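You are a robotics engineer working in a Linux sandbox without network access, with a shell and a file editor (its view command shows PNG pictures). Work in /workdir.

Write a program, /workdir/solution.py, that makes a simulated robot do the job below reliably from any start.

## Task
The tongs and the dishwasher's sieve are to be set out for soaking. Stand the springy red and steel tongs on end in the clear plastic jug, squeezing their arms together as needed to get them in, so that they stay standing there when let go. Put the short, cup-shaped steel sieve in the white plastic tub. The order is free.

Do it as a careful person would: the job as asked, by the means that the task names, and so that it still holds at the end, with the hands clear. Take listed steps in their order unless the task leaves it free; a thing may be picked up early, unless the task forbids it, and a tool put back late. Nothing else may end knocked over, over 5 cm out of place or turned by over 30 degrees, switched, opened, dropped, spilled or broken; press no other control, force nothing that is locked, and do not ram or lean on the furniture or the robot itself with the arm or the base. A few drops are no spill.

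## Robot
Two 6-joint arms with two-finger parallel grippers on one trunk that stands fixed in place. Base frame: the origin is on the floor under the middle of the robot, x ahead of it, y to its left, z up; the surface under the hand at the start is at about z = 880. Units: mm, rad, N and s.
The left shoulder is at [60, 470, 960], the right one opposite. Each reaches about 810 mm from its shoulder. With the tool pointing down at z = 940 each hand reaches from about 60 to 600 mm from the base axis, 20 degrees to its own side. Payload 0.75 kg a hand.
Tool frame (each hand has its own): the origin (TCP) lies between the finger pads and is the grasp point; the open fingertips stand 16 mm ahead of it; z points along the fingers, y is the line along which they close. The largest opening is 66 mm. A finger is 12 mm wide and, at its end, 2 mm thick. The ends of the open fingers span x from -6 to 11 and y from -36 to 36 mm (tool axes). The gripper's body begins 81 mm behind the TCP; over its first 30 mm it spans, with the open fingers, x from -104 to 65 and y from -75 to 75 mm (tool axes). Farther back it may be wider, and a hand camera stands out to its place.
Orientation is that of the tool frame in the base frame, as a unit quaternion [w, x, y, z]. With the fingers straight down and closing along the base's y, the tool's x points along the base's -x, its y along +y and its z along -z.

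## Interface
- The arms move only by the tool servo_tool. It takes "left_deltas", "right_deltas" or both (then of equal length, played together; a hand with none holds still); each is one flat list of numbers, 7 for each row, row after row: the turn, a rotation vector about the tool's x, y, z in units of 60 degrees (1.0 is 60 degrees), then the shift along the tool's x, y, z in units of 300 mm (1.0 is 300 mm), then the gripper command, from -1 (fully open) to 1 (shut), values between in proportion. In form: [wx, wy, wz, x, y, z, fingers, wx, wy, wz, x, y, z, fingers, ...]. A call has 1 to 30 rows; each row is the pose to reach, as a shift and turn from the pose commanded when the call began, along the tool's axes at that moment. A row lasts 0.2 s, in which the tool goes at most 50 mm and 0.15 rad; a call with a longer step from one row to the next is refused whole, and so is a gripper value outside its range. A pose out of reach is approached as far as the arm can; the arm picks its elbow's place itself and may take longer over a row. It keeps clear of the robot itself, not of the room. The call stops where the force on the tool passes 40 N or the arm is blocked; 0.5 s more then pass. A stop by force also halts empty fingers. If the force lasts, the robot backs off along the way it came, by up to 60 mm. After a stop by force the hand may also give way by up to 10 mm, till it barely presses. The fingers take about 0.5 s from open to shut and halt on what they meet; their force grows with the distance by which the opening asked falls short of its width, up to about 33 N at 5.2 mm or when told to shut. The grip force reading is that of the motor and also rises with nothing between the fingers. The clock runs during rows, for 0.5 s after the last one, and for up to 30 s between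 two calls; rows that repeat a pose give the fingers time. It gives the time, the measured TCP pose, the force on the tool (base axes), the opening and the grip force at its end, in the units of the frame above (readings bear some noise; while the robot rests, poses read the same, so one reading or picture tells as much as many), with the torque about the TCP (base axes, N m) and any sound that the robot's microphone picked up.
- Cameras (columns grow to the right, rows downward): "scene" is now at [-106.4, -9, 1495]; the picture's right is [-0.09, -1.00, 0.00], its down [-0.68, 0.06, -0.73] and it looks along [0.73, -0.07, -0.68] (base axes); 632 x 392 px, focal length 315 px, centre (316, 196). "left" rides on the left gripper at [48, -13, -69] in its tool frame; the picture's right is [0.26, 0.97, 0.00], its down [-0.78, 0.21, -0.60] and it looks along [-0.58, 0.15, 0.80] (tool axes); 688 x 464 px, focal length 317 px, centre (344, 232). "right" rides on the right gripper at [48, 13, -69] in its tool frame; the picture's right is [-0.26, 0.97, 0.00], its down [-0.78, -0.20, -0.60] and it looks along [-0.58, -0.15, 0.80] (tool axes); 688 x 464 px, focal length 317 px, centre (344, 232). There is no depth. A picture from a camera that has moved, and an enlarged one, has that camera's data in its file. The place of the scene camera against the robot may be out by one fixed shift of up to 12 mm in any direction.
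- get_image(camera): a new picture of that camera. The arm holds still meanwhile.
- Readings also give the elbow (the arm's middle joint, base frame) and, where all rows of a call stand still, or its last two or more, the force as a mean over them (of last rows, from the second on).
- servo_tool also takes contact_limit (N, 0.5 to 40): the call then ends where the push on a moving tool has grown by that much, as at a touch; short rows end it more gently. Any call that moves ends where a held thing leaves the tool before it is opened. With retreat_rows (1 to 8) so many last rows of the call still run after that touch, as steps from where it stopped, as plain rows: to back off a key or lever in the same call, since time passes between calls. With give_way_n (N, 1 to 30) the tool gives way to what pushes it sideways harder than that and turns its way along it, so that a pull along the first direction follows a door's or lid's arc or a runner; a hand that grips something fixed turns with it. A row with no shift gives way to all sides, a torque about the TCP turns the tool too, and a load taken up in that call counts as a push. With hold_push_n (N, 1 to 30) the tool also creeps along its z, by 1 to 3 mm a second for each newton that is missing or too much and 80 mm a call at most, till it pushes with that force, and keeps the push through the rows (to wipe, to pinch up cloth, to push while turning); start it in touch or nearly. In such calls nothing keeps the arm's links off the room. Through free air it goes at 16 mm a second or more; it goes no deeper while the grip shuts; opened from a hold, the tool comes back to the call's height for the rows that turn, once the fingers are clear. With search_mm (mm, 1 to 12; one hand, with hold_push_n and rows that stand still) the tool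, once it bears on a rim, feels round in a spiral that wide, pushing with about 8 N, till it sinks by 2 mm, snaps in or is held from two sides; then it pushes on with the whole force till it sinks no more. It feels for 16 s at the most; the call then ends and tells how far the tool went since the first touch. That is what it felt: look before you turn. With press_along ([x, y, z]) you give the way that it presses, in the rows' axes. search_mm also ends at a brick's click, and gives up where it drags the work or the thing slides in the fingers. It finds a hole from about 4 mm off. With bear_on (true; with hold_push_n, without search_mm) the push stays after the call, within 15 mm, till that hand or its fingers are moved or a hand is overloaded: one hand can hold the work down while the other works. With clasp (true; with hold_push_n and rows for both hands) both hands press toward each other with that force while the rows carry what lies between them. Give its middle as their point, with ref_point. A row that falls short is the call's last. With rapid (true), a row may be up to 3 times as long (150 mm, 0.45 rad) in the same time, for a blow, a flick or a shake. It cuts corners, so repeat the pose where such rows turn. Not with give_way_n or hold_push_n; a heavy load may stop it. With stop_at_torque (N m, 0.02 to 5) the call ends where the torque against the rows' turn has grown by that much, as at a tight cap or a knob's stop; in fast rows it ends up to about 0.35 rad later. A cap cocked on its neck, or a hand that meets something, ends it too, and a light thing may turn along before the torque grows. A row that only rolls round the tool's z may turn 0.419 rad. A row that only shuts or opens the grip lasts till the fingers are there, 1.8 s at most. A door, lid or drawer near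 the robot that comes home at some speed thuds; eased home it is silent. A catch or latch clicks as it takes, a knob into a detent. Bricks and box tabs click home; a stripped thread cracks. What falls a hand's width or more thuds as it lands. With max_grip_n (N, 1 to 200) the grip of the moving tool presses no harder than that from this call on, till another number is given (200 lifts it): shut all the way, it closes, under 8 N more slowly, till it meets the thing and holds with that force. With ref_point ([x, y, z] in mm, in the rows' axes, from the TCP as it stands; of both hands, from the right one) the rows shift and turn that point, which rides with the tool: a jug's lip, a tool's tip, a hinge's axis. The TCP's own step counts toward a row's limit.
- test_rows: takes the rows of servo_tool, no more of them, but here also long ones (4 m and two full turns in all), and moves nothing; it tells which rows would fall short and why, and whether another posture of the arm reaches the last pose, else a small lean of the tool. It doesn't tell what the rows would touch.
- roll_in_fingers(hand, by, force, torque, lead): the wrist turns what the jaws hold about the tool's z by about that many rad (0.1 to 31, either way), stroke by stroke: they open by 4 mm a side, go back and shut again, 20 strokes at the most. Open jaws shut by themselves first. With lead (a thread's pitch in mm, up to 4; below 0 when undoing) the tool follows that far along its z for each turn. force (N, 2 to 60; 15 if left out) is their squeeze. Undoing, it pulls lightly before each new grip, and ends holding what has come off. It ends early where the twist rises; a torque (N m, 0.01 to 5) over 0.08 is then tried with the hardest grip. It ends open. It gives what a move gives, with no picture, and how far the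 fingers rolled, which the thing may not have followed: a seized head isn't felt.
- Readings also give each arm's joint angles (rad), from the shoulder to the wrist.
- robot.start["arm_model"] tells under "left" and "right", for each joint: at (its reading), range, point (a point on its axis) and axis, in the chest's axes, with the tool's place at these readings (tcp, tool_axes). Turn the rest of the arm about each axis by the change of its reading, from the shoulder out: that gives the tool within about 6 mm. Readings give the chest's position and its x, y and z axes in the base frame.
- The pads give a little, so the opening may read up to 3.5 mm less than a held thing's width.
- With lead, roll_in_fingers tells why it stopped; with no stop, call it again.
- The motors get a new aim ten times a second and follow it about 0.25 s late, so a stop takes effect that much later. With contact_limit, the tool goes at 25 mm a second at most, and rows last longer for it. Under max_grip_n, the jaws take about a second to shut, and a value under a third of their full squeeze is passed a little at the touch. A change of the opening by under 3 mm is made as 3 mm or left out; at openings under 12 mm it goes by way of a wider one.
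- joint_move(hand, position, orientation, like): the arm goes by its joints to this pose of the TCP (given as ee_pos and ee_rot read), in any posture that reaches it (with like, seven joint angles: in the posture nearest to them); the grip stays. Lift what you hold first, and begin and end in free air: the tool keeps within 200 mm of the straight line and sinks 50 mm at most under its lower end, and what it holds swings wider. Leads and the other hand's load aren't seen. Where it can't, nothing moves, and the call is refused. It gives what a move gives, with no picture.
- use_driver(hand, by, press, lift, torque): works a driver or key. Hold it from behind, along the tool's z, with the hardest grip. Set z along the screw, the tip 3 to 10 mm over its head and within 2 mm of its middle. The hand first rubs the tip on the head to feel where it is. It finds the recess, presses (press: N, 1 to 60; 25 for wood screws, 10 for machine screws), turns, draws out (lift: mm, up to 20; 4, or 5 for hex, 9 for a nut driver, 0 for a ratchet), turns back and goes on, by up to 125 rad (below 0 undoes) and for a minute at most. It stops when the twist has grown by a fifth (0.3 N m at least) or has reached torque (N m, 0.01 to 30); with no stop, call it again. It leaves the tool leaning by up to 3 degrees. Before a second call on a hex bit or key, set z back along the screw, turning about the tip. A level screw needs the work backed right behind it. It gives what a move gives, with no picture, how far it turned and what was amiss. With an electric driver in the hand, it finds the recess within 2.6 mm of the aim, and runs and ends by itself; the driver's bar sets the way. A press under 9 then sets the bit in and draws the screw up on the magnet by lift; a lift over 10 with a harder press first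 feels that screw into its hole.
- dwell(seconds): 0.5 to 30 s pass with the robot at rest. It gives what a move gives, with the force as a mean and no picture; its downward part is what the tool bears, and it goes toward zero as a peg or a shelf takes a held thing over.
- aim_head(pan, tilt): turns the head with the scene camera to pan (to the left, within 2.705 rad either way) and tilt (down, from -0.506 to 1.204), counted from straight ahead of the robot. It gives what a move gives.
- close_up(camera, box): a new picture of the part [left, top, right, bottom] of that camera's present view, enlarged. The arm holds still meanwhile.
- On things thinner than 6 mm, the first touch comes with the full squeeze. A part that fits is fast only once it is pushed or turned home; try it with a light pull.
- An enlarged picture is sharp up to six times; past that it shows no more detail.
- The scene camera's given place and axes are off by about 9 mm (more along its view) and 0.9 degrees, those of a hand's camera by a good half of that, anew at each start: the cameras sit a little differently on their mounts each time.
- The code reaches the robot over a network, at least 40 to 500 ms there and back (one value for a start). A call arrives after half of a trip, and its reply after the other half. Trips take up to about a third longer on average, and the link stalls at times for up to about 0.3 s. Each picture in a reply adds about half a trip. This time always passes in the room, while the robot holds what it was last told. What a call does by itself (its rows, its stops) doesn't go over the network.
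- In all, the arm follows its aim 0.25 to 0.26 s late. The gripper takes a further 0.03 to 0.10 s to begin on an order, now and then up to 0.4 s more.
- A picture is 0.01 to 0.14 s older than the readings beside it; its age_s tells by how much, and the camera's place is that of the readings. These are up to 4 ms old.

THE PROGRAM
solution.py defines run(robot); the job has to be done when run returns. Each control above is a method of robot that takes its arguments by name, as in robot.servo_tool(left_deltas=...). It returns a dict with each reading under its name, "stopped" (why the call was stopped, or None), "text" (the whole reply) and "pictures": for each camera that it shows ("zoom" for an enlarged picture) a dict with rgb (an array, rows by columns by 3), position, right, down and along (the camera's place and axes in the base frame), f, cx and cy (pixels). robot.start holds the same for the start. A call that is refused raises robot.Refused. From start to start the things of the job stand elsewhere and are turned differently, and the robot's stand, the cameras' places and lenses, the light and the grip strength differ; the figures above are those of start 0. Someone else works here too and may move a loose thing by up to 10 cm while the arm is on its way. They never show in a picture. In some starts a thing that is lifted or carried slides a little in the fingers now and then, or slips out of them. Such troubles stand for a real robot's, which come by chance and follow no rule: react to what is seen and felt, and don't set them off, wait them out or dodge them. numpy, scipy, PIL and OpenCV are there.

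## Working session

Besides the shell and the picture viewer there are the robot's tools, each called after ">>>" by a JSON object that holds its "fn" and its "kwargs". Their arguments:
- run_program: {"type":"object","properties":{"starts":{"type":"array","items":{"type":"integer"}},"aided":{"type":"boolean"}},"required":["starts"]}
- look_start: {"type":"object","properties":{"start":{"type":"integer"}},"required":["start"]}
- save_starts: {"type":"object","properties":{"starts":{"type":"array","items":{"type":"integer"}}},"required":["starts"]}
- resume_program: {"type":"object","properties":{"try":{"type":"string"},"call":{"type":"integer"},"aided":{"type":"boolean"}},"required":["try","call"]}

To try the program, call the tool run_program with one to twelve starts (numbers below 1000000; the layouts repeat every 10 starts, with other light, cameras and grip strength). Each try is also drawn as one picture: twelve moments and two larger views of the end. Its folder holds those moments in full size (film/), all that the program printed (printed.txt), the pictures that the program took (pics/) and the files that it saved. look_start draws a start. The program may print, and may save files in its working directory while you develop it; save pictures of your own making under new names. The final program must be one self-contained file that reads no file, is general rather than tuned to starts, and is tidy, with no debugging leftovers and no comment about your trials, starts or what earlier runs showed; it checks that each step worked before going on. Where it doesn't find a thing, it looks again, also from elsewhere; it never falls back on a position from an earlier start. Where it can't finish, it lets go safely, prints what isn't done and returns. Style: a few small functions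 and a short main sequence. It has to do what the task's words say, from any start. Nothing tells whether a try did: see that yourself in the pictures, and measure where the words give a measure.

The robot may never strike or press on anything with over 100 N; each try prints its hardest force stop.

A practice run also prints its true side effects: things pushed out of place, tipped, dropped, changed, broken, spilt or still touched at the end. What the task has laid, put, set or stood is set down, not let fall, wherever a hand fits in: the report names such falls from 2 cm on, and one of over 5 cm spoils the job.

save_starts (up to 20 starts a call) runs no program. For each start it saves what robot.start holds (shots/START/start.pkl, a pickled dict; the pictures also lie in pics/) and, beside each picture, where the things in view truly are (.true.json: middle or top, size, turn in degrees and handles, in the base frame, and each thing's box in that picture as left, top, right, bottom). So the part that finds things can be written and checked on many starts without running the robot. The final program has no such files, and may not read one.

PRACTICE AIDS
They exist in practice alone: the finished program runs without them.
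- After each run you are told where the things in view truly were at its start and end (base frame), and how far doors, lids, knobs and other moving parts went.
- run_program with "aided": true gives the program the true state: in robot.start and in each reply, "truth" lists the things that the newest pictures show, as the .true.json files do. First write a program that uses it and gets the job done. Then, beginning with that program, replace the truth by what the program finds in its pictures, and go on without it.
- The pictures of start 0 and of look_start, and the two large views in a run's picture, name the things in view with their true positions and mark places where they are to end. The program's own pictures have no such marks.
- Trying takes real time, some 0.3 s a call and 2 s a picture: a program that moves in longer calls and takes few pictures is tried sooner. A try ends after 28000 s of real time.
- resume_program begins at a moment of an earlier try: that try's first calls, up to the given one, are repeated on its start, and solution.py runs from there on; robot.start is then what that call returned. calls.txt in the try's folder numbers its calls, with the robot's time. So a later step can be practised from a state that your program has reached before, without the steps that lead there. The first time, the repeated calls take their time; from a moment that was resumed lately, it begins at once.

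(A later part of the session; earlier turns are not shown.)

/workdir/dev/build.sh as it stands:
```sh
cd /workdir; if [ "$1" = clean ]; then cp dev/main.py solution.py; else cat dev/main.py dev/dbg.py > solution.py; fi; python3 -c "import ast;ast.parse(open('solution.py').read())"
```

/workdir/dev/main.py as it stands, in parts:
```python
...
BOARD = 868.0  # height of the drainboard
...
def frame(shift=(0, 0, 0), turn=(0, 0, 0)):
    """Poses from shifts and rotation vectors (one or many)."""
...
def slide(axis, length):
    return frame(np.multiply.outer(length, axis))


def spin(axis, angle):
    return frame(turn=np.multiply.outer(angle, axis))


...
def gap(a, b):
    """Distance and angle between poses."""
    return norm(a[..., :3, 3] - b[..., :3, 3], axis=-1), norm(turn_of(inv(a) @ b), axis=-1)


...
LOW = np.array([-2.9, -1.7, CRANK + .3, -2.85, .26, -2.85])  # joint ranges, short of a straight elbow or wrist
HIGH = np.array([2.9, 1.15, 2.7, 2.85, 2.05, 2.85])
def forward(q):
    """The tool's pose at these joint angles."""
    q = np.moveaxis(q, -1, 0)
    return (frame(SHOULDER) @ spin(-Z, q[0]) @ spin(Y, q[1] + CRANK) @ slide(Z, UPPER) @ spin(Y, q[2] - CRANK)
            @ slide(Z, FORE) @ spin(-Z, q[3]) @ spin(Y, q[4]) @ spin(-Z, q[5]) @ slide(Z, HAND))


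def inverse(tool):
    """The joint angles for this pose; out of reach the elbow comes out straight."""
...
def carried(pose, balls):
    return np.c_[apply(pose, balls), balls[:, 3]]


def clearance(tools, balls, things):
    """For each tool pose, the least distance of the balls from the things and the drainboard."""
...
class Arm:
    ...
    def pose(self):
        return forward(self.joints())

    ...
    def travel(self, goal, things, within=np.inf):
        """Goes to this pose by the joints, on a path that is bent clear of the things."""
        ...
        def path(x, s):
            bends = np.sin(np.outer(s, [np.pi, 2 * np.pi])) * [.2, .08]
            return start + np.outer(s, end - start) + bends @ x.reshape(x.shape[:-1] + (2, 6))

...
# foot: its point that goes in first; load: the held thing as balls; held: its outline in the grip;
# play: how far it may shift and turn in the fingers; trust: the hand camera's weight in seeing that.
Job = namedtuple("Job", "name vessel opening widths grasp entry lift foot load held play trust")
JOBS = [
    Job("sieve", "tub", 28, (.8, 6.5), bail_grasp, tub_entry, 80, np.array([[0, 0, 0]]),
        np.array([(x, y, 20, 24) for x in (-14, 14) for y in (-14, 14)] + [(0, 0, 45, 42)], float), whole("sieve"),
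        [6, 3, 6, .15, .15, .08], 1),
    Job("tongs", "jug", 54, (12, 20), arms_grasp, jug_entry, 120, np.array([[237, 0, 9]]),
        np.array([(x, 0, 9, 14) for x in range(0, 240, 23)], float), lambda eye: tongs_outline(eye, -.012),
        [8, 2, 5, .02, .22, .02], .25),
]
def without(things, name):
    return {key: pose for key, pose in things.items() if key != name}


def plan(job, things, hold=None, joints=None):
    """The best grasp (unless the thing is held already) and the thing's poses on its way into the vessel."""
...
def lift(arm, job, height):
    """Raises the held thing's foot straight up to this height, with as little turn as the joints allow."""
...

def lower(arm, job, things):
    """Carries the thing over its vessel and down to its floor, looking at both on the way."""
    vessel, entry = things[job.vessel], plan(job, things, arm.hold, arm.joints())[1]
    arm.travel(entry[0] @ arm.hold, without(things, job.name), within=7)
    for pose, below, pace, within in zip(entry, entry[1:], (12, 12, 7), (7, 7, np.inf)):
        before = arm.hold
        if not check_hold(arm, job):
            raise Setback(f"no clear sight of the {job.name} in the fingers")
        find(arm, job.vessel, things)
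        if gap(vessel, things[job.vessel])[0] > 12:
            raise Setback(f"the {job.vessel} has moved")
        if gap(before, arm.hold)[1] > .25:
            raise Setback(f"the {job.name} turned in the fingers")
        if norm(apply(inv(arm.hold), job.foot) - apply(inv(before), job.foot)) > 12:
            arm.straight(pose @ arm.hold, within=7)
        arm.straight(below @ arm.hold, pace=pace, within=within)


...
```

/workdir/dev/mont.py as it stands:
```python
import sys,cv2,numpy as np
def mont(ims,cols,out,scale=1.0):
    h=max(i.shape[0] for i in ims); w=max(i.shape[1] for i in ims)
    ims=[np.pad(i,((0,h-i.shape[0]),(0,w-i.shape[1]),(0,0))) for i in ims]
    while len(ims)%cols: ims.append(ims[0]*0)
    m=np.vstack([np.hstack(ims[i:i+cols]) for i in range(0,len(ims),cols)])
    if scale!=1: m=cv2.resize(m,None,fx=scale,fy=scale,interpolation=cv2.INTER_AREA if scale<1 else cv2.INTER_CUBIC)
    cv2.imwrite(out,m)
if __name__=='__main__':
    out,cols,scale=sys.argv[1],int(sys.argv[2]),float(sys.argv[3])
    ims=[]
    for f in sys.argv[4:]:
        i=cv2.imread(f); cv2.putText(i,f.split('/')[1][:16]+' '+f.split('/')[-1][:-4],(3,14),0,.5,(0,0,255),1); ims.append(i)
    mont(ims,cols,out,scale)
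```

View /workdir/dev/a.png

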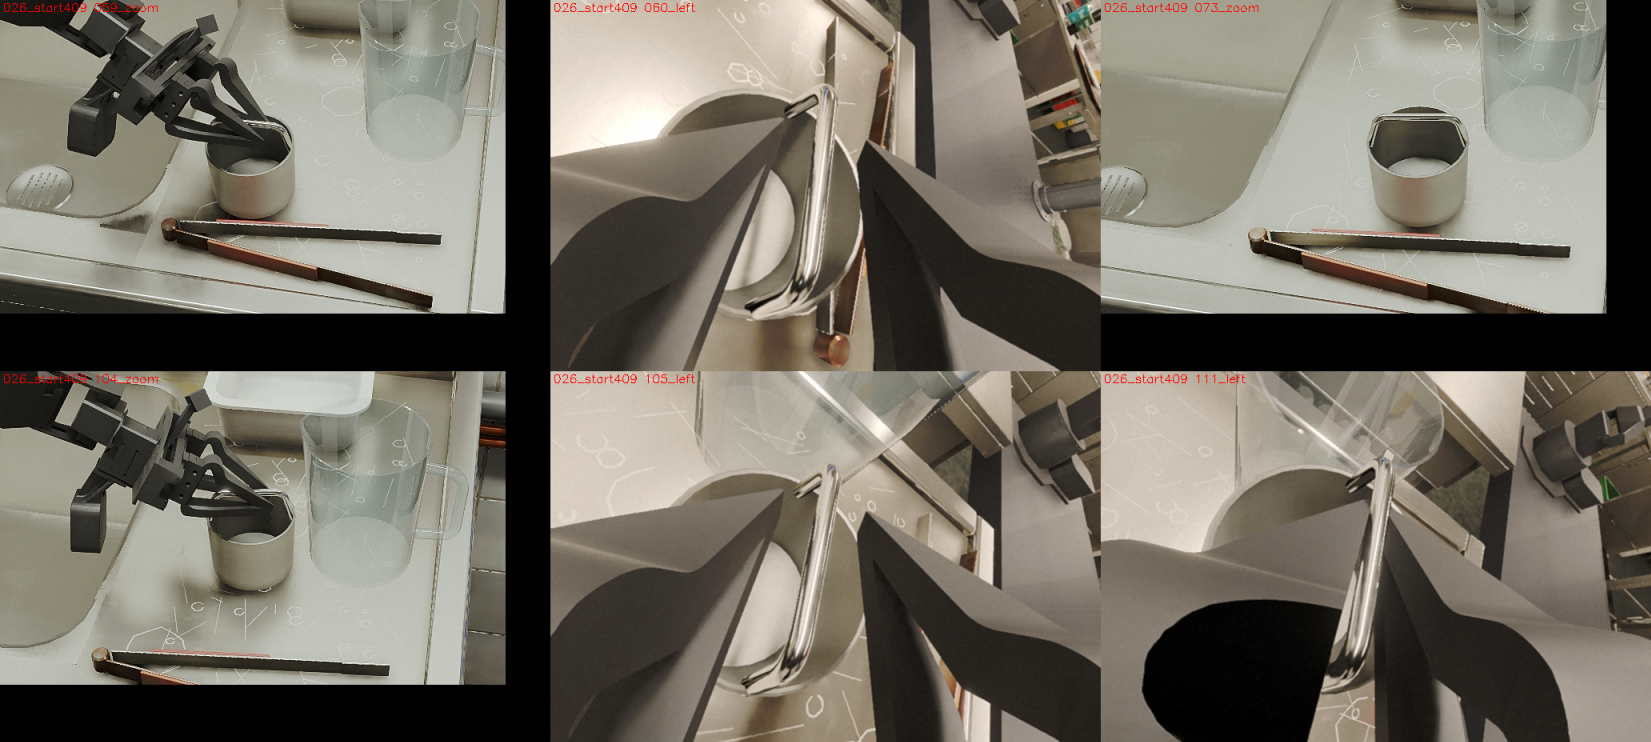

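>>> {"fn": "run_program", "kwargs": {"starts": [1410,1411,1412,1413,1414,1415,1416,1417,1418,1419]}}

```text
start 1410: the program ran to its end; ended at 353 s after 208 calls; force stops 0; side effects: none; picture: runs/027_start1410/film.png
truly, at the start (base frame, mm): serving tongs middle [336.0, 150.0, 877.0], turned -90.0 degrees; dosing jug middle [654.0, 56.0, 938.0], turned -144.0 degrees; tank sieve middle [441.0, 100.0, 912.0], turned 70.0 degrees; food tub middle [719.0, 227.0, 900.0], turned 177.0 degrees; tongs' arm middle [370.0, 150.0, 876.0], turned to -0.0 degrees (shut 0.0, open 15.0); fork drawer middle [396.0, -557.0, 737.0], slid to 0.0 (shut 0.0, open 368.0)
truly, at the end (base frame, mm): serving tongs middle [668.0, 88.0, 989.0], turned -49.0 degrees; dosing jug middle [661.0, 50.0, 938.0], turned -153.0 degrees; tank sieve middle [718.0, 229.0, 916.0], turned 117.0 degrees; food tub middle [719.0, 227.0, 900.0], turned 177.0 degrees; fork drawer middle [396.0, -557.0, 737.0], slid to 0.0 (shut 0.0, open 368.0)
truly, parts that move: tongs' arm turns from 0 (shut) to 15 (open) degrees: -0 at the start, -0 to 15 on the way, 0.1 at the end; fork drawer slides from 0 (shut) to 368 (open) mm: 0 at the start, 0 to 0 on the way, 0 at the end; spray gun turns from -35 (shut) to 35 (open) degrees: 0 at the start, 0 to 0 on the way, 0 at the end; spray gun trigger turns from 0 (shut) to 7 (open) degrees: -0 at the start, -0 to -0 on the way, -0 at the end; swivel spout turns from -50 (shut) to 4 (open) degrees: 0 at the start, 0 to 0 on the way, 0 at the end; cold tap head turns from 0 (shut) to 90 (open) degrees: 0 at the start, 0 to 0 on the way, 0 at the end; hot tap head turns from 0 (shut) to 90 (open) degrees: 0 at the start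, 0 to 0 on the way, 0 at the end
the tongs: no longer seen at the same place
the tongs turned in the fingers
the arm has no way to bring the tongs into the jug
the arm has no way to bring the tongs into the jug
the arm has no way to bring the tongs into the jug

start 1411: the program ran to its end; ended at 238 s after 128 calls; force stops 0; side effects: none; picture: runs/027_start1411/film.png
truly, at the start (base frame, mm): serving tongs middle [377.0, 37.0, 877.0], turned -95.0 degrees; dosing jug middle [543.0, -50.0, 938.0], turned -176.0 degrees; tank sieve middle [500.0, 91.0, 912.0], turned -107.0 degrees; food tub middle [704.0, 128.0, 900.0], turned 8.0 degrees; tongs' arm middle [411.0, 35.0, 876.0], turned to -0.0 degrees (shut 0.0, open 15.0)
truly, at the end (base frame, mm): serving tongs middle [564.0, -19.0, 989.0], turned -72.0 degrees; dosing jug middle [543.0, -51.0, 938.0], turned -176.0 degrees; tank sieve middle [700.0, 129.0, 916.0], turned -56.0 degrees; food tub middle [704.0, 128.0, 900.0], turned 8.0 degrees; spray gun trigger middle [745.0, 427.0, 1181.0], turned to -0.0 degrees (shut 0.0, open 7.0); spray gun middle [745.0, 397.0, 1162.0], turned to 0.0 degrees (shut -35.0, open 35.0); swivel spout middle [746.0, 480.0, 1167.0], turned to 0.0 degrees (shut -50.0, open 4.0)
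truly, parts that move: tongs' arm turns from 0 (shut) to 15 (open) degrees: -0 at the start, -0 to 15 on the way, -0 at the end; spray gun turns from -35 (shut) to 35 (open) degrees: 0 at the start, 0 to 0 on the way, 0 at the end; swivel spout turns from -50 (shut) to 4 (open) degrees: 0 at the start, 0 to 0 on the way, 0 at the end; spout valve turns from 0 (shut) to 90 (open) degrees: 90 at the start, 90 to 90 on the way, 90 at the end; spray gun trigger turns from 0 (shut) to 7 (open) degrees: -0 at the start, -0 to -0 on the way, -0 at the end; cold tap head turns from 0 (shut) to 90 (open) degrees: 0 at the start, 0 to 0 on the way, 0 at the end
the hand camera does not find the sieve where expected

start 1412: the program ran to its end; ended at 205 s after 122 calls; force stops 0; side effects: none; picture: runs/027_start1412/film.png
truly, at the start (base frame, mm): serving tongs middle [339.0, 171.0, 877.0], turned -91.0 degrees; dosing jug middle [503.0, 65.0, 938.0], turned 65.0 degrees; tank sieve middle [513.0, 223.0, 912.0], turned -2.0 degrees; food tub middle [713.0, 181.0, 900.0], turned -1.0 degrees; tongs' arm middle [373.0, 171.0, 876.0], turned to -0.0 degrees (shut 0.0, open 15.0); fork drawer middle [396.0, -557.0, 737.0], slid to 0.0 (shut 0.0, open 368.0)
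truly, at the end (base frame, mm): serving tongs middle [478.0, 71.0, 989.0], turned -29.0 degrees; dosing jug middle [503.0, 65.0, 938.0], turned 64.0 degrees; tank sieve middle [707.0, 177.0, 916.0], turned -20.0 degrees; food tub middle [713.0, 181.0, 900.0], turned -1.0 degrees; spray gun middle [745.0, 497.0, 1162.0], turned to 0.0 degrees (shut -35.0, open 35.0); fork drawer middle [396.0, -557.0, 737.0], slid to 0.0 (shut 0.0, open 368.0); spray gun trigger middle [745.0, 527.0, 1181.0], turned to -0.0 degrees (shut 0.0, open 7.0); tongs' arm middle [463.0, 44.0, 989.0], turned to 1.0 degrees (shut 0.0, open 15.0)
truly, parts that move: tongs' arm turns from 0 (shut) to 15 (open) degrees: -0 at the start, -0 to 15 on the way, 1 at the end; fork drawer slides from 0 (shut) to 368 (open) mm: 0 at the start, 0 to 0 on the way, 0 at the end; spray gun turns from -35 (shut) to 35 (open) degrees: 0 at the start, 0 to 0 on the way, 0 at the end; spray gun trigger turns from 0 (shut) to 7 (open) degrees: -0 at the start, -0 to -0 on the way, -0 at the end; hot tap head turns from 0 (shut) to 90 (open) degrees: 0 at the start, 0 to 0 on the way, 0 at the end; spray hose turns from -40 (shut) to 40 (open) degrees: 0 at the start, 0 to 0 on the way, 0 at the end; swivel spout turns from -50 (shut) to 4 (open) degrees: 0 at the start, 0 to 0 on the way, 0 at the end; cold tap head turns from 0 (shut) to 90 (open) degrees: 0 at the start, 0 to 0 on the way, 0 at the end

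start 1413: the program ran to its end; ended at 242 s after 150 calls; force stops 0; side effects: none; picture: runs/027_start1413/film.png
truly, at the start (base frame, mm): serving tongs middle [336.0, 50.0, 877.0], turned -90.0 degrees; dosing jug middle [592.0, -48.0, 938.0], turned 12.0 degrees; tank sieve middle [431.0, 55.0, 912.0], turned -88.0 degrees; food tub middle [705.0, 110.0, 900.0], turned -2.0 degrees; tongs' arm middle [370.0, 50.0, 876.0], turned to -0.0 degrees (shut 0.0, open 15.0)
truly, at the end (base frame, mm): serving tongs middle [575.0, -23.0, 989.0], turned -72.0 degrees; dosing jug middle [592.0, -48.0, 938.0], turned 12.0 degrees; tank sieve middle [697.0, 112.0, 916.0], turned -57.0 degrees; food tub middle [705.0, 110.0, 900.0], turned -2.0 degrees; spray gun trigger middle [745.0, 427.0, 1181.0], turned to -0.0 degrees (shut 0.0, open 7.0); spray gun middle [745.0, 397.0, 1162.0], turned to 0.0 degrees (shut -35.0, open 35.0); swivel spout middle [746.0, 480.0, 1167.0], turned to 0.0 degrees (shut -50.0, open 4.0)
truly, parts that move: tongs' arm turns from 0 (shut) to 15 (open) degrees: -0 at the start, -0 to 15 on the way, 0.7 at the end; spray gun turns from -35 (shut) to 35 (open) degrees: 0 at the start, 0 to 0 on the way, 0 at the end; swivel spout turns from -50 (shut) to 4 (open) degrees: 0 at the start, 0 to 0 on the way, 0 at the end; spray gun trigger turns from 0 (shut) to 7 (open) degrees: -0 at the start, -0 to -0 on the way, -0 at the end; spout valve turns from 0 (shut) to 90 (open) degrees: 90 at the start, 90 to 90 on the way, 90 at the end; spray hose turns from -40 (shut) to 40 (open) degrees: 0 at the start, 0 to 0 on the way, 0 at the end; cold tap head turns from 0 (shut) to 90 (open) degrees: 0 at the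 start, 0 to 0 on the way, 0 at the end
the arm stopped: stopped in row 11 (left hand): the held thing left the tool; the commanded pose is now the measured one

start 1414: the program ran to its end; ended at 234 s after 121 calls; force stops 0; side effects: none; picture: runs/027_start1414/film.png
truly, at the start (base frame, mm): serving tongs middle [336.0, 100.0, 877.0], turned -90.0 degrees; dosing jug middle [451.0, 48.0, 938.0], turned 174.0 degrees; tank sieve middle [477.0, 196.0, 912.0], turned -89.0 degrees; food tub middle [648.0, 115.0, 900.0], turned 114.0 degrees; tongs' arm middle [370.0, 100.0, 876.0], turned to -0.0 degrees (shut 0.0, open 15.0)
truly, at the end (base frame, mm): serving tongs middle [497.0, 39.0, 989.0], turned -39.0 degrees; dosing jug middle [493.0, 15.0, 938.0], turned 176.0 degrees; tank sieve middle [653.0, 115.0, 916.0], turned -65.0 degrees; food tub middle [648.0, 115.0, 900.0], turned 114.0 degrees; spray gun middle [745.0, 447.0, 1162.0], turned to 0.0 degrees (shut -35.0, open 35.0); spray gun trigger middle [745.0, 477.0, 1181.0], turned to -0.0 degrees (shut 0.0, open 7.0); swivel spout middle [746.0, 530.0, 1167.0], turned to 0.0 degrees (shut -50.0, open 4.0)
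truly, parts that move: tongs' arm turns from 0 (shut) to 15 (open) degrees: -0 at the start, -0 to 15 on the way, 0.4 at the end; spray gun turns from -35 (shut) to 35 (open) degrees: 0 at the start, 0 to 0 on the way, 0 at the end; swivel spout turns from -50 (shut) to 4 (open) degrees: 0 at the start, 0 to 0 on the way, 0 at the end; spout valve turns from 0 (shut) to 90 (open) degrees: 90 at the start, 90 to 90 on the way, 90 at the end; spray gun trigger turns from 0 (shut) to 7 (open) degrees: -0 at the start, -0 to -0 on the way, -0 at the end; cold tap head turns from 0 (shut) to 90 (open) degrees: 0 at the start, 0 to 0 on the way, 0 at the end

start 1415: the program ran to its end; ended at 240 s after 119 calls; force stops 0; side effects: none; picture: runs/027_start1415/film.png
truly, at the start (base frame, mm): serving tongs middle [336.0, 150.0, 877.0], turned -90.0 degrees; dosing jug middle [462.0, 79.0, 938.0], turned 94.0 degrees; tank sieve middle [512.0, 243.0, 912.0], turned -32.0 degrees; food tub middle [713.0, 138.0, 900.0], turned 78.0 degrees; tongs' arm middle [370.0, 150.0, 876.0], turned to -0.0 degrees (shut 0.0, open 15.0); fork drawer middle [396.0, -557.0, 737.0], slid to 0.0 (shut 0.0, open 368.0)
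truly, at the end (base frame, mm): serving tongs middle [446.0, 85.0, 989.0], turned -32.0 degrees; dosing jug middle [462.0, 79.0, 938.0], turned 94.0 degrees; tank sieve middle [705.0, 138.0, 916.0], turned -32.0 degrees; food tub middle [713.0, 138.0, 900.0], turned 78.0 degrees; tongs' arm middle [427.0, 56.0, 990.0], turned to 0.1 degrees (shut 0.0, open 15.0); fork drawer middle [396.0, -557.0, 737.0], slid to 0.0 (shut 0.0, open 368.0); spray gun middle [745.0, 497.0, 1162.0], turned to 0.0 degrees (shut -35.0, open 35.0); spray gun trigger middle [745.0, 527.0, 1181.0], turned to -0.0 degrees (shut 0.0, open 7.0)
truly, parts that move: tongs' arm turns from 0 (shut) to 15 (open) degrees: -0 at the start, -0 to 15 on the way, 0.1 at the end; fork drawer slides from 0 (shut) to 368 (open) mm: 0 at the start, 0 to 0 on the way, 0 at the end; spray gun turns from -35 (shut) to 35 (open) degrees: 0 at the start, 0 to 0 on the way, 0 at the end; spray gun trigger turns from 0 (shut) to 7 (open) degrees: -0 at the start, -0 to -0 on the way, -0 at the end

start 1416: the program ran to its end; ended at 197 s after 114 calls; force stops 0; side effects: none; picture: runs/027_start1416/film.png
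truly, at the start (base frame, mm): serving tongs middle [336.0, 50.0, 877.0], turned -90.0 degrees; dosing jug middle [560.0, -54.0, 938.0], turned -90.0 degrees; tank sieve middle [427.0, 21.0, 912.0], turned 53.0 degrees; food tub middle [667.0, 119.0, 900.0], turned -13.0 degrees; tongs' arm middle [370.0, 50.0, 876.0], turned to -0.0 degrees (shut 0.0, open 15.0)
truly, at the end (base frame, mm): serving tongs middle [560.0, -2.0, 989.0], turned -69.0 degrees; dosing jug middle [560.0, -54.0, 938.0], turned -90.0 degrees; tank sieve middle [667.0, 119.0, 916.0], turned 109.0 degrees; food tub middle [667.0, 119.0, 900.0], turned -13.0 degrees; spray gun trigger middle [745.0, 427.0, 1181.0], turned to -0.0 degrees (shut 0.0, open 7.0); spray gun middle [745.0, 397.0, 1162.0], turned to 0.0 degrees (shut -35.0, open 35.0); swivel spout middle [746.0, 480.0, 1167.0], turned to 0.0 degrees (shut -50.0, open 4.0)
truly, parts that move: tongs' arm turns from 0 (shut) to 15 (open) degrees: -0 at the start, -0 to 15 on the way, 0 at the end; spray gun trigger turns from 0 (shut) to 7 (open) degrees: -0 at the start, -0 to -0 on the way, -0 at the end; spray gun turns from -35 (shut) to 35 (open) degrees: 0 at the start, 0 to 0 on the way, 0 at the end; swivel spout turns from -50 (shut) to 4 (open) degrees: 0 at the start, 0 to 0 on the way, 0 at the end; cold tap head turns from 0 (shut) to 90 (open) degrees: 0 at the start, 0 to 0 on the way, 0 at the end; spout valve turns from 0 (shut) to 90 (open) degrees: 90 at the start, 90 to 90 on the way, 90 at the end; spray hose turns from -40 (shut) to 40 (open) degrees: 0 at the start, 0 to 0 on the way, 0 at the end

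start 1417: the program ran to its end; ended at 222 s after 115 calls; force stops 0; side effects: none; picture: runs/027_start1417/film.png
truly, at the start (base frame, mm): serving tongs middle [404.0, 198.0, 877.0], turned -92.0 degrees; dosing jug middle [539.0, 58.0, 938.0], turned 170.0 degrees; tank sieve middle [511.0, 215.0, 912.0], turned 64.0 degrees; food tub middle [719.0, 186.0, 900.0], turned 178.0 degrees; tongs' arm middle [438.0, 198.0, 876.0], turned to -0.0 degrees (shut 0.0, open 15.0); fork drawer middle [396.0, -557.0, 737.0], slid to 0.0 (shut 0.0, open 368.0)
truly, at the end (base frame, mm): serving tongs middle [549.0, 83.0, 989.0], turned -52.0 degrees; dosing jug middle [539.0, 58.0, 938.0], turned 170.0 degrees; tank sieve middle [714.0, 187.0, 916.0], turned 0.0 degrees; food tub middle [719.0, 186.0, 900.0], turned 178.0 degrees; fork drawer middle [396.0, -557.0, 737.0], slid to 0.0 (shut 0.0, open 368.0); spray gun middle [745.0, 497.0, 1162.0], turned to 0.0 degrees (shut -35.0, open 35.0)
truly, parts that move: tongs' arm turns from 0 (shut) to 15 (open) degrees: -0 at the start, -0 to 15 on the way, 0.8 at the end; fork drawer slides from 0 (shut) to 368 (open) mm: 0 at the start, 0 to 0 on the way, 0 at the end; spray gun turns from -35 (shut) to 35 (open) degrees: 0 at the start, 0 to 0 on the way, 0 at the end; swivel spout turns from -50 (shut) to 4 (open) degrees: 0 at the start, 0 to 0 on the way, 0 at the end; spout valve turns from 0 (shut) to 90 (open) degrees: 90 at the start, 90 to 90 on the way, 90 at the end; cold tap head turns from 0 (shut) to 90 (open) degrees: 0 at the start, 0 to 0 on the way, 0 at the end

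start 1418: the program ran to its end; ended at 304 s after 166 calls; force stops 0; side effects: none; picture: runs/027_start1418/film.png
truly, at the start (base frame, mm): serving tongs middle [336.0, 50.0, 877.0], turned -90.0 degrees; dosing jug middle [650.0, -43.0, 938.0], turned 32.0 degrees; tank sieve middle [448.0, 42.0, 912.0], turned 177.0 degrees; food tub middle [719.0, 134.0, 900.0], turned 0.0 degrees; tongs' arm middle [370.0, 50.0, 876.0], turned to -0.0 degrees (shut 0.0, open 15.0)
truly, at the end (base frame, mm): serving tongs middle [620.0, -27.0, 987.0], turned -46.0 degrees; dosing jug middle [650.0, -43.0, 938.0], turned 32.0 degrees; tank sieve middle [706.0, 140.0, 916.0], turned -179.0 degrees; food tub middle [719.0, 134.0, 900.0], turned 0.0 degrees; spray gun trigger middle [745.0, 427.0, 1181.0], turned to -0.0 degrees (shut 0.0, open 7.0); spray gun middle [745.0, 397.0, 1162.0], turned to 0.0 degrees (shut -35.0, open 35.0); swivel spout middle [746.0, 480.0, 1167.0], turned to 0.0 degrees (shut -50.0, open 4.0)
truly, parts that move: tongs' arm turns from 0 (shut) to 15 (open) degrees: -0 at the start, -0 to 15 on the way, 3 at the end; spray gun turns from -35 (shut) to 35 (open) degrees: 0 at the start, 0 to 0 on the way, 0 at the end; swivel spout turns from -50 (shut) to 4 (open) degrees: 0 at the start, 0 to 0 on the way, 0 at the end; spray gun trigger turns from 0 (shut) to 7 (open) degrees: -0 at the start, -0 to -0 on the way, -0 at the end; spout valve turns from 0 (shut) to 90 (open) degrees: 90 at the start, 90 to 90 on the way, 90 at the end; spray hose turns from -40 (shut) to 40 (open) degrees: 0 at the start, 0 to 0 on the way, 0 at the end; cold tap head turns from 0 (shut) to 90 (open) degrees: 0 at the start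, 0 to 0 on the way, 0 at the end; hot tap head turns from 0 (shut) to 90 (open) degrees: 0 at the start, 0 to 0 on the way, 0 at the end
no clear sight of the tongs in the fingers
no clear sight of the tongs in the fingers
the tongs turned in the fingers

start 1419: the program ran to its end; ended at 231 s after 115 calls; force stops 0; side effects: none; picture: runs/027_start1419/film.png
truly, at the start (base frame, mm): serving tongs middle [336.0, 150.0, 877.0], turned -90.0 degrees; dosing jug middle [522.0, 51.0, 938.0], turned -100.0 degrees; tank sieve middle [419.0, 207.0, 912.0], turned 92.0 degrees; food tub middle [730.0, 173.0, 900.0], turned -87.0 degrees; tongs' arm middle [370.0, 150.0, 876.0], turned to -0.0 degrees (shut 0.0, open 15.0); fork drawer middle [396.0, -557.0, 737.0], slid to 0.0 (shut 0.0, open 368.0)
truly, at the end (base frame, mm): serving tongs middle [506.0, 96.0, 989.0], turned -32.0 degrees; dosing jug middle [522.0, 51.0, 938.0], turned -100.0 degrees; tank sieve middle [725.0, 175.0, 916.0], turned 119.0 degrees; food tub middle [730.0, 173.0, 900.0], turned -87.0 degrees; fork drawer middle [396.0, -557.0, 737.0], slid to 0.0 (shut 0.0, open 368.0); tongs' arm middle [488.0, 68.0, 989.0], turned to 0.5 degrees (shut 0.0, open 15.0)
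truly, parts that move: tongs' arm turns from 0 (shut) to 15 (open) degrees: -0 at the start, -0 to 15 on the way, 0.5 at the end; fork drawer slides from 0 (shut) to 368 (open) mm: 0 at the start, 0 to 0 on the way, 0 at the end; spray gun turns from -35 (shut) to 35 (open) degrees: 0 at the start, 0 to 0 on the way, 0 at the end; spray gun trigger turns from 0 (shut) to 7 (open) degrees: -0 at the start, -0 to -0 on the way, -0 at the end; swivel spout turns from -50 (shut) to 4 (open) degrees: 0 at the start, 0 to 0 on the way, 0 at the end; cold tap head turns from 0 (shut) to 90 (open) degrees: 0 at the start, 0 to 0 on the way, 0 at the end; hot tap head turns from 0 (shut) to 90 (open) degrees: 0 at the start, 0 to 0 on the way, 0 at the end; spray hose turns from -40 (shut) to 40 (open) degrees: 0 at the start, 0 to 0 on the way, 0 at the end
```

```bash
cd /workdir && python3 - <<'E'
import glob,json,os
for s in (1413,1410,1418):
    d=f'runs/027_start{s}'
    L=[l.split() for l in open(d+'/calls.txt') if l[0].isdigit()]
    print(s,' '.join(os.path.basename(f)[:-9] for f in sorted(glob.glob(d+'/pics/*_left.png'))))
print(open(sorted(glob.glob('runs/027_start1413/pics/*_left.json'))[6]).read()[:600])
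E
ls runs/027_start1413/film
```

```text
1413 000 023 026 029 036 048 051 054 075 078 085 091 095 099 104 126 129 133 139 147 152 158
1410 000 024 027 030 037 053 056 062 068 072 076 081 104 107 126 129 132 138 143 152 155 158 161 182 186 189 194 200 209 218
1418 000 025 027 030 037 050 053 057 063 067 071 076 098 101 104 110 115 120 123 127 135 139 142 147 155 160 164 173
{"position": [405.3, 111.7, 1030.8], "right": [-0.9771, -0.191, -0.0936], "down": [-0.1433, 0.9162, -0.3741], "along": [0.1573, -0.3522, -0.9227], "f": 316.9, "cx": 344.0, "cy": 232.0, "age_s": 0.035}
00_0s.png
01_16s.png
02_31s.png
03_50s.png
04_75s.png
05_89s.png
06_117s.png
07_131s.png
08_158s.png
09_189s.png
10_213s.png
11_242s.png
```

```bash
cd /workdir && A=runs/027_start1413/pics; B=runs/027_start1410/pics; C=runs/027_start1418/pics; prev(){ ls $1/*_zoom.png | awk -F/ -v n=$2 '{k=substr($NF,1,3)+0; if(k<n) p=$0} END{print p}'; }; python3 dev/mont.py dev/a.png 5 0.5 $A/054_left.png $(prev $A 54) runs/027_start1413/film/05_89s.png $(prev $A 70) $A/091_left.png  $(prev $B 138) $(prev $B 143) $(prev $B 152) $(prev $B 155) $(prev $B 161)  $(prev $C 110) $(prev $C 115) $(prev $C 123) $(prev $C 135) $(prev $C 147)
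```

```text
(no output)
```

View /workdir/dev/a.png

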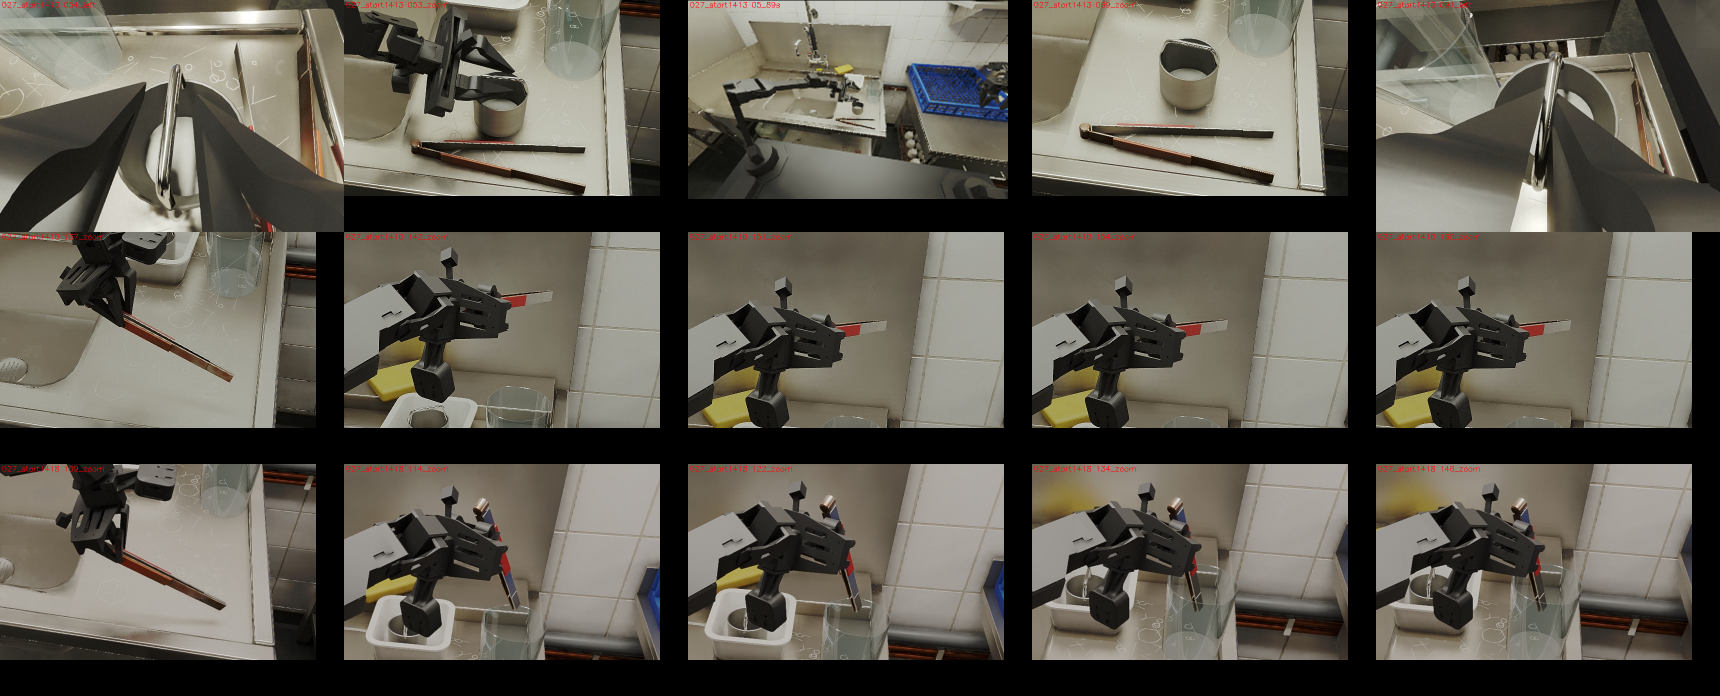

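```bash
cd /workdir && awk '$1>=104 && $1<=122' runs/027_start1410/calls.txt | tr '\n' ';'; cat > solution.py <<'E'
def run(robot):
    for cam in ("scene", "left"):
        r = robot.get_image(camera=cam)
    r = robot.get_image(camera="scene")
    print(r["left_ee_pos"], r["left_ee_rot"], r["left_width"])
    for t in r["truth"]:
        if t["name"] in ("serving tongs", "dosing jug"):
            print(t["name"], t["centre"], t.get("yaw"), t.get("tilt"), t.get("foot_top_z"))
E
```

```text
104 179.2 s get_image;105 181.6 s servo_tool;106 181.8 s close_up;107 182.1 s get_image;108 184.1 s servo_tool;109 184.3 s close_up;110 184.6 s get_image;111 187.9 s servo_tool;112 189.2 s servo_tool;113 192.7 s servo_tool;114 192.9 s close_up;115 193.2 s get_image;116 201.8 s servo_tool;117 207.7 s servo_tool;118 207.9 s close_up;119 208.2 s get_image;120 210.5 s close_up;121 211.0 s close_up;122 211.7 s close_up;
```

>>> {"fn": "resume_program", "kwargs": {"try": "027_start1410", "call": 116, "aided": true}}

```text
start 1410: the program crashed; ended at 203 s after 3 calls; force stops 0; side effects: used tongs is still touched; used tongs arm is still touched; picture: runs/028_start1410/film.png
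truly, at the start (base frame, mm): serving tongs middle [336.0, 150.0, 877.0], turned -90.0 degrees; dosing jug middle [654.0, 56.0, 938.0], turned -144.0 degrees; tank sieve middle [441.0, 100.0, 912.0], turned 70.0 degrees; food tub middle [719.0, 227.0, 900.0], turned 177.0 degrees; tongs' arm middle [370.0, 150.0, 876.0], turned to -0.0 degrees (shut 0.0, open 15.0); fork drawer middle [396.0, -557.0, 737.0], slid to 0.0 (shut 0.0, open 368.0)
truly, at the end (base frame, mm): serving tongs middle [586.0, 160.0, 1082.0], turned -32.0 degrees; dosing jug middle [658.0, 53.0, 938.0], turned -149.0 degrees; tank sieve middle [718.0, 229.0, 916.0], turned 117.0 degrees; food tub middle [719.0, 227.0, 900.0], turned 177.0 degrees; tongs' arm middle [587.0, 158.0, 1085.0], turned to 15.0 degrees (shut 0.0, open 15.0); spray gun middle [745.0, 497.0, 1162.0], turned to 0.0 degrees (shut -35.0, open 35.0); spray gun trigger middle [745.0, 527.0, 1181.0], turned to -0.0 degrees (shut 0.0, open 7.0); big sponge middle [887.0, 317.0, 917.0]; fork drawer middle [396.0, -557.0, 737.0], slid to 0.0 (shut 0.0, open 368.0); swivel spout middle [746.0, 580.0, 1167.0], turned to 0.0 degrees (shut -50.0, open 4.0)
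truly, parts that move: tongs' arm turns from 0 (shut) to 15 (open) degrees: -0 at the start, -0 to 15 on the way, 15 at the end; fork drawer slides from 0 (shut) to 368 (open) mm: 0 at the start, 0 to 0 on the way, 0 at the end; spray gun turns from -35 (shut) to 35 (open) degrees: 0 at the start, 0 to 0 on the way, 0 at the end; spray gun trigger turns from 0 (shut) to 7 (open) degrees: -0 at the start, -0 to -0 on the way, -0 at the end; swivel spout turns from -50 (shut) to 4 (open) degrees: 0 at the start, 0 to 0 on the way, 0 at the end; cold tap head turns from 0 (shut) to 90 (open) degrees: 0 at the start, 0 to 0 on the way, 0 at the end; hot tap head turns from 0 (shut) to 90 (open) degrees: 0 at the start, 0 to 0 on the way, 0 at the end
Traceback (most recent call last):
  File "solution.py", line 5, in run
    print(r["left_ee_pos"], r["left_ee_rot"], r["left_width"])
          ~^^^^^^^^^^^^^^^
KeyError: 'left_ee_pos'
```

```bash
cd /workdir && cp dev/cand_026.py solution.py; ls runs/028_start1410/pics runs/028_start1410/film | tr '\n' ' '; B=runs/027_start1410/pics; python3 dev/mont.py dev/a.png 3 0.8 $B/138_left.png $(ls runs/028_start1410/pics/*scene.png | tail -1) $(ls runs/028_start1410/pics/*left.png | tail -1); cat $B/138_left.json | cut -c1-200; cat $(ls runs/028_start1410/pics/*left.json | tail -1) | cut -c1-200; cat $B/143_left.json | cut -c1-200
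```

```text
runs/028_start1410/film: 00_0s.png 01_10s.png 02_35s.png 03_48s.png 04_70s.png 05_87s.png 06_110s.png 07_125s.png 08_160s.png 09_179s.png 10_202s.png 11_203s.png  runs/028_start1410/pics: 142_scene.json 142_scene.png 143_left.json 143_left.png 144_scene.json 144_scene.png {"position": [423.8, 273.0, 1044.5], "right": [0.9895, -0.1274, -0.0691], "down": [-0.0231, -0.6094, 0.7925], "along": [-0.1431, -0.7826, -0.6058], "f": 316.9, "cx": 344.0, "cy": 232.0, "age_s": 0.032
{"position": [533.7, 243.4, 1189.2], "right": [0.4433, -0.628, 0.6396], "down": [-0.8884, -0.4033, 0.2195], "along": [0.1201, -0.6655, -0.7367], "f": 316.9, "cx": 344.0, "cy": 232.0, "age_s": 0.05}
{"position": [566.1, 130.2, 1265.6], "right": [-0.357, -0.9236, 0.1397], "down": [-0.7723, 0.2077, -0.6004], "along": [0.5255, -0.3222, -0.7874], "f": 316.9, "cx": 344.0, "cy": 232.0, "age_s": 0.026}
```

View /workdir/dev/a.png

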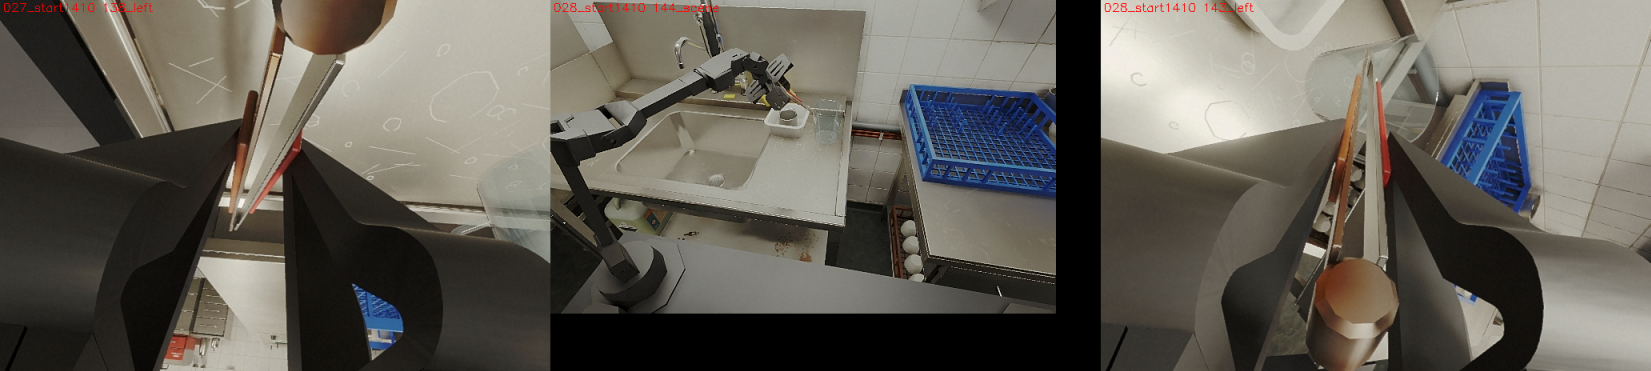

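```bash
cd /workdir && python3 - <<'E'
s=open('dev/main.py').read()
def r(a,b):
    global s
    assert s.count(a)==1,a
    s=s.replace(a,b)
r('''# play: how far it may shift and turn in the fingers; trust: the hand camera's weight in seeing that.
''','''# play: how far it may shift and turn in the fingers; trust: the hand camera's weight in seeing that;
# droop: the angles by which its weight may swing it down.
''')
r('load held play trust")','load held play trust droop")')
r("[6, 3, 6, .15, .15, .08], 1)","[6, 3, 6, .15, .15, .08], 1, [0])")
r("[8, 2, 5, .02, .22, .02], .25)","[8, 2, 5, .02, .22, .02], .25, [0, .3, .6, .9, 1.2])")
r("jug_entry, 120,","jug_entry, 190,")
r('''def lower(arm, job, things):
    """Carries the thing over its vessel and down to its floor, looking at both on the way."""
    vessel, entry = things[job.vessel], plan(job, things, arm.hold, arm.joints())[1]
    arm.travel(entry[0] @ arm.hold, without(things, job.name), within=7)
''','''def carry(arm, job, things, pose):
    """Takes the held thing to this pose, by a way that stays clear even if it droops in the fingers."""
    grip = frame(arm.hold[:3, 3])
    arm.load = np.vstack([carried(inv(arm.hold) @ grip @ spin(Y, angle) @ inv(grip), job.load) for angle in job.droop])
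    arm.travel(pose @ arm.hold, without(things, job.name), within=7)


def lower(arm, job, things):
    """Carries the thing over its vessel and down to its floor, looking at both on the way."""
    vessel, entry = things[job.vessel], plan(job, things, arm.hold, arm.joints())[1]
    carry(arm, job, things, entry[0])
''')
open('dev/main.py','w').write(s)
E
cat > dev/t_carry.py <<'E'
import sys,importlib,numpy as np
M=importlib.import_module(sys.argv[1]); from main import *
L=[((336,150,-90),(654,56,-144),(719,227,177)),((377,37,-95),(543,-50,-176),(704,128,8)),((339,171,-91),(503,65,65),(713,181,-1)),((336,50,-90),(592,-48,12),(705,110,-2)),((336,100,-90),(451,48,174),(648,115,114)),((336,150,-90),(462,79,94),(713,138,78)),((336,50,-90),(560,-54,-90),(667,119,-13)),((404,198,-92),(539,58,170),(719,186,178)),((336,50,-90),(650,-43,32),(719,134,0)),((336,150,-90),(522,51,-100),(730,173,-87))]
P=lambda x,y,a,z=BOARD:frame([x,y,z],np.radians(a)*Z)
class A(M.Arm):
    def __init__(s,q): s.q=q; s.opening=0; s.paths=[]
    def joints(s): return s.q
    def follow(s,path,pace): s.paths.append(path); s.q=path[-1]
    def settle(s,goal,within): s.miss=gap(s.pose(),goal)[0]
job=M.JOBS[1]; r=np.random.default_rng(1)
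M.check_hold=lambda arm,job:setattr(arm,'load',carried(inv(arm.hold),job.load))
rows=[]
for k in range(30):
    t,j,b=L[k%10]; d=r.uniform(-60,60,2)*(k>=10); d2=np.array([r.uniform(0,60),r.uniform(-30,60)])*(k>=20); d=d*(k<20)
    tg=P(t[0]+15+d2[0],t[1]+d2[1],t[2]+7)@slide(X,-115)
    things=dict(sieve=P(*b,BOARD+4),tub=P(*b),jug=P(j[0]+d[0],j[1]+d[1],j[2]),tongs=tg)
    if clearance(tg[None],job.load,dict(jug=things['jug']))[0]<3: continue
    grasp,_=M.plan(job,things); a=A(inverse(tg@grasp)); a.hold=grasp
    M.lift(a,job,job.lift); lm=a.miss; entry=M.plan(job,things,a.hold,a.q)[1]; o=M.without(things,'tongs')
    if hasattr(M,'carry'): M.carry(a,job,things,entry[0])
    else: a.travel(entry[0]@a.hold,o)
    q=a.paths[-1]; T=forward(q); g=frame(grasp[:3,3])
    c=[clearance(T,carried(inv(grasp)@g@spin(Y,x)@inv(g),job.load),o).min() for x in (0,.3,.6,.9,1.2,1.5)]
    rows.append([*c,lm,np.minimum(q-LOW,HIGH-q).min()*100,T[:,2,3].max(),T[:,1,3].max(),T[:,0,3].min(),abs(np.diff(q,axis=0)).sum()*10])
R=np.array(rows); np.set_printoptions(precision=0,suppress=True,linewidth=150)
print(sys.argv[1],len(R),'clearance by droop | lift miss, slack, zmax, ymax, xmin, length'); print(np.percentile(R,[0,10,50,100],axis=0)); print('hits',(R[:,:6]<0).sum(0))
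E
cd dev; export OMP_NUM_THREADS=1; python3 t_carry.py cand_026 > /tmp/c0 & python3 t_carry.py main; wait; cat /tmp/c0
```

```text
main 0 clearance by droop | lift miss, slack, zmax, ymax, xmin, length
cand_026 0 clearance by droop | lift miss, slack, zmax, ymax, xmin, lengthTraceback (most recent call last):
  File "/workdir/dev/t_carry.py", line 26, in <module>
    print(sys.argv[1],len(R),'clearance by droop | lift miss, slack, zmax, ymax, xmin, length'); print(np.percentile(R,[0,10,50,100],axis=0)); print('hits',(R[:,:6]<0).sum(0))
                                                                                                       ~~~~~~~~~~~~~^^^^^^^^^^^^^^^^^^^^^^^^
    return _quantile_unchecked(
        a, q, axis, out, overwrite_input, method, keepdims, weights)
    return _ureduce(a,
                    func=_quantile_ureduce_func,
    ...<5 lines>...
                    overwrite_input=overwrite_input,
                    method=method)
    r = func(a, **kwargs)
    result = _quantile(arr,
                       quantiles=q,
    ...<2 lines>...
                       out=out,
                       weights=wgt)
    slices_having_nans = np.isnan(arr[-1, ...])
                                  ~~~^^^^^^^^^
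IndexError: index -1 is out of bounds for axis 0 with size 0
Traceback (most recent call last):
  File "/workdir/dev/t_carry.py", line 26, in <module>
    print(sys.argv[1],len(R),'clearance by droop | lift miss, slack, zmax, ymax, xmin, length'); print(np.percentile(R,[0,10,50,100],axis=0)); print('hits',(R[:,:6]<0).sum(0))
                                                                                                       ~~~~~~~~~~~~~^^^^^^^^^^^^^^^^^^^^^^^^
IndexError: index -1 is out of bounds for axis 0 with size 0
```

```bash
cd /workdir/dev && sed -i 's/clearance(tg\[None\],job.load/clearance((slide(Z,30)@tg)[None],job.load/' t_carry.py; export OMP_NUM_THREADS=1; python3 t_carry.py cand_026 > /tmp/c0 2>&1 & python3 t_carry.py main 2>&1 | tail -7; wait; tail -7 /tmp/c0
```

```text
main 24 clearance by droop | lift miss, slack, zmax, ymax, xmin, length
[[  31.   16.   26.   29.   20.   12.    0.   17. 1185.   88.  327.   42.]
 [  36.   28.   31.   38.   26.   18.    0.   18. 1186.   94.  336.   44.]
 [  41.   47.   64.   48.   26.   18.    0.   48. 1189.  184.  344.   47.]
 [  45.   61.   84.   49.   26.   18.    0.   73. 1271.  297.  414.   54.]]
hits [0 0 0 0 0 0]
cand_026 24 clearance by droop | lift miss, slack, zmax, ymax, xmin, length
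[[   6.  -13.  -20.  -26.  -50.  -58.    0.   17. 1183.   88.  340.   38.]
 [  27.   -2.  -18.  -21.  -44.  -52.    0.   17. 1186.   94.  343.   38.]
 [  34.   35.   14.  -21.  -44.  -52.    0.   34. 1191.  178.  346.   45.]
 [  43.   57.   14.  -21.  -43.  -51.    0.   63. 1230.  254.  414.   54.]]
hits [ 0  4  8 24 24 24]
```

```bash
cd /workdir && sh dev/build.sh && awk 'length>120{print FILENAME":"NR": "length}' dev/main.py
```

```text
(no output)
```

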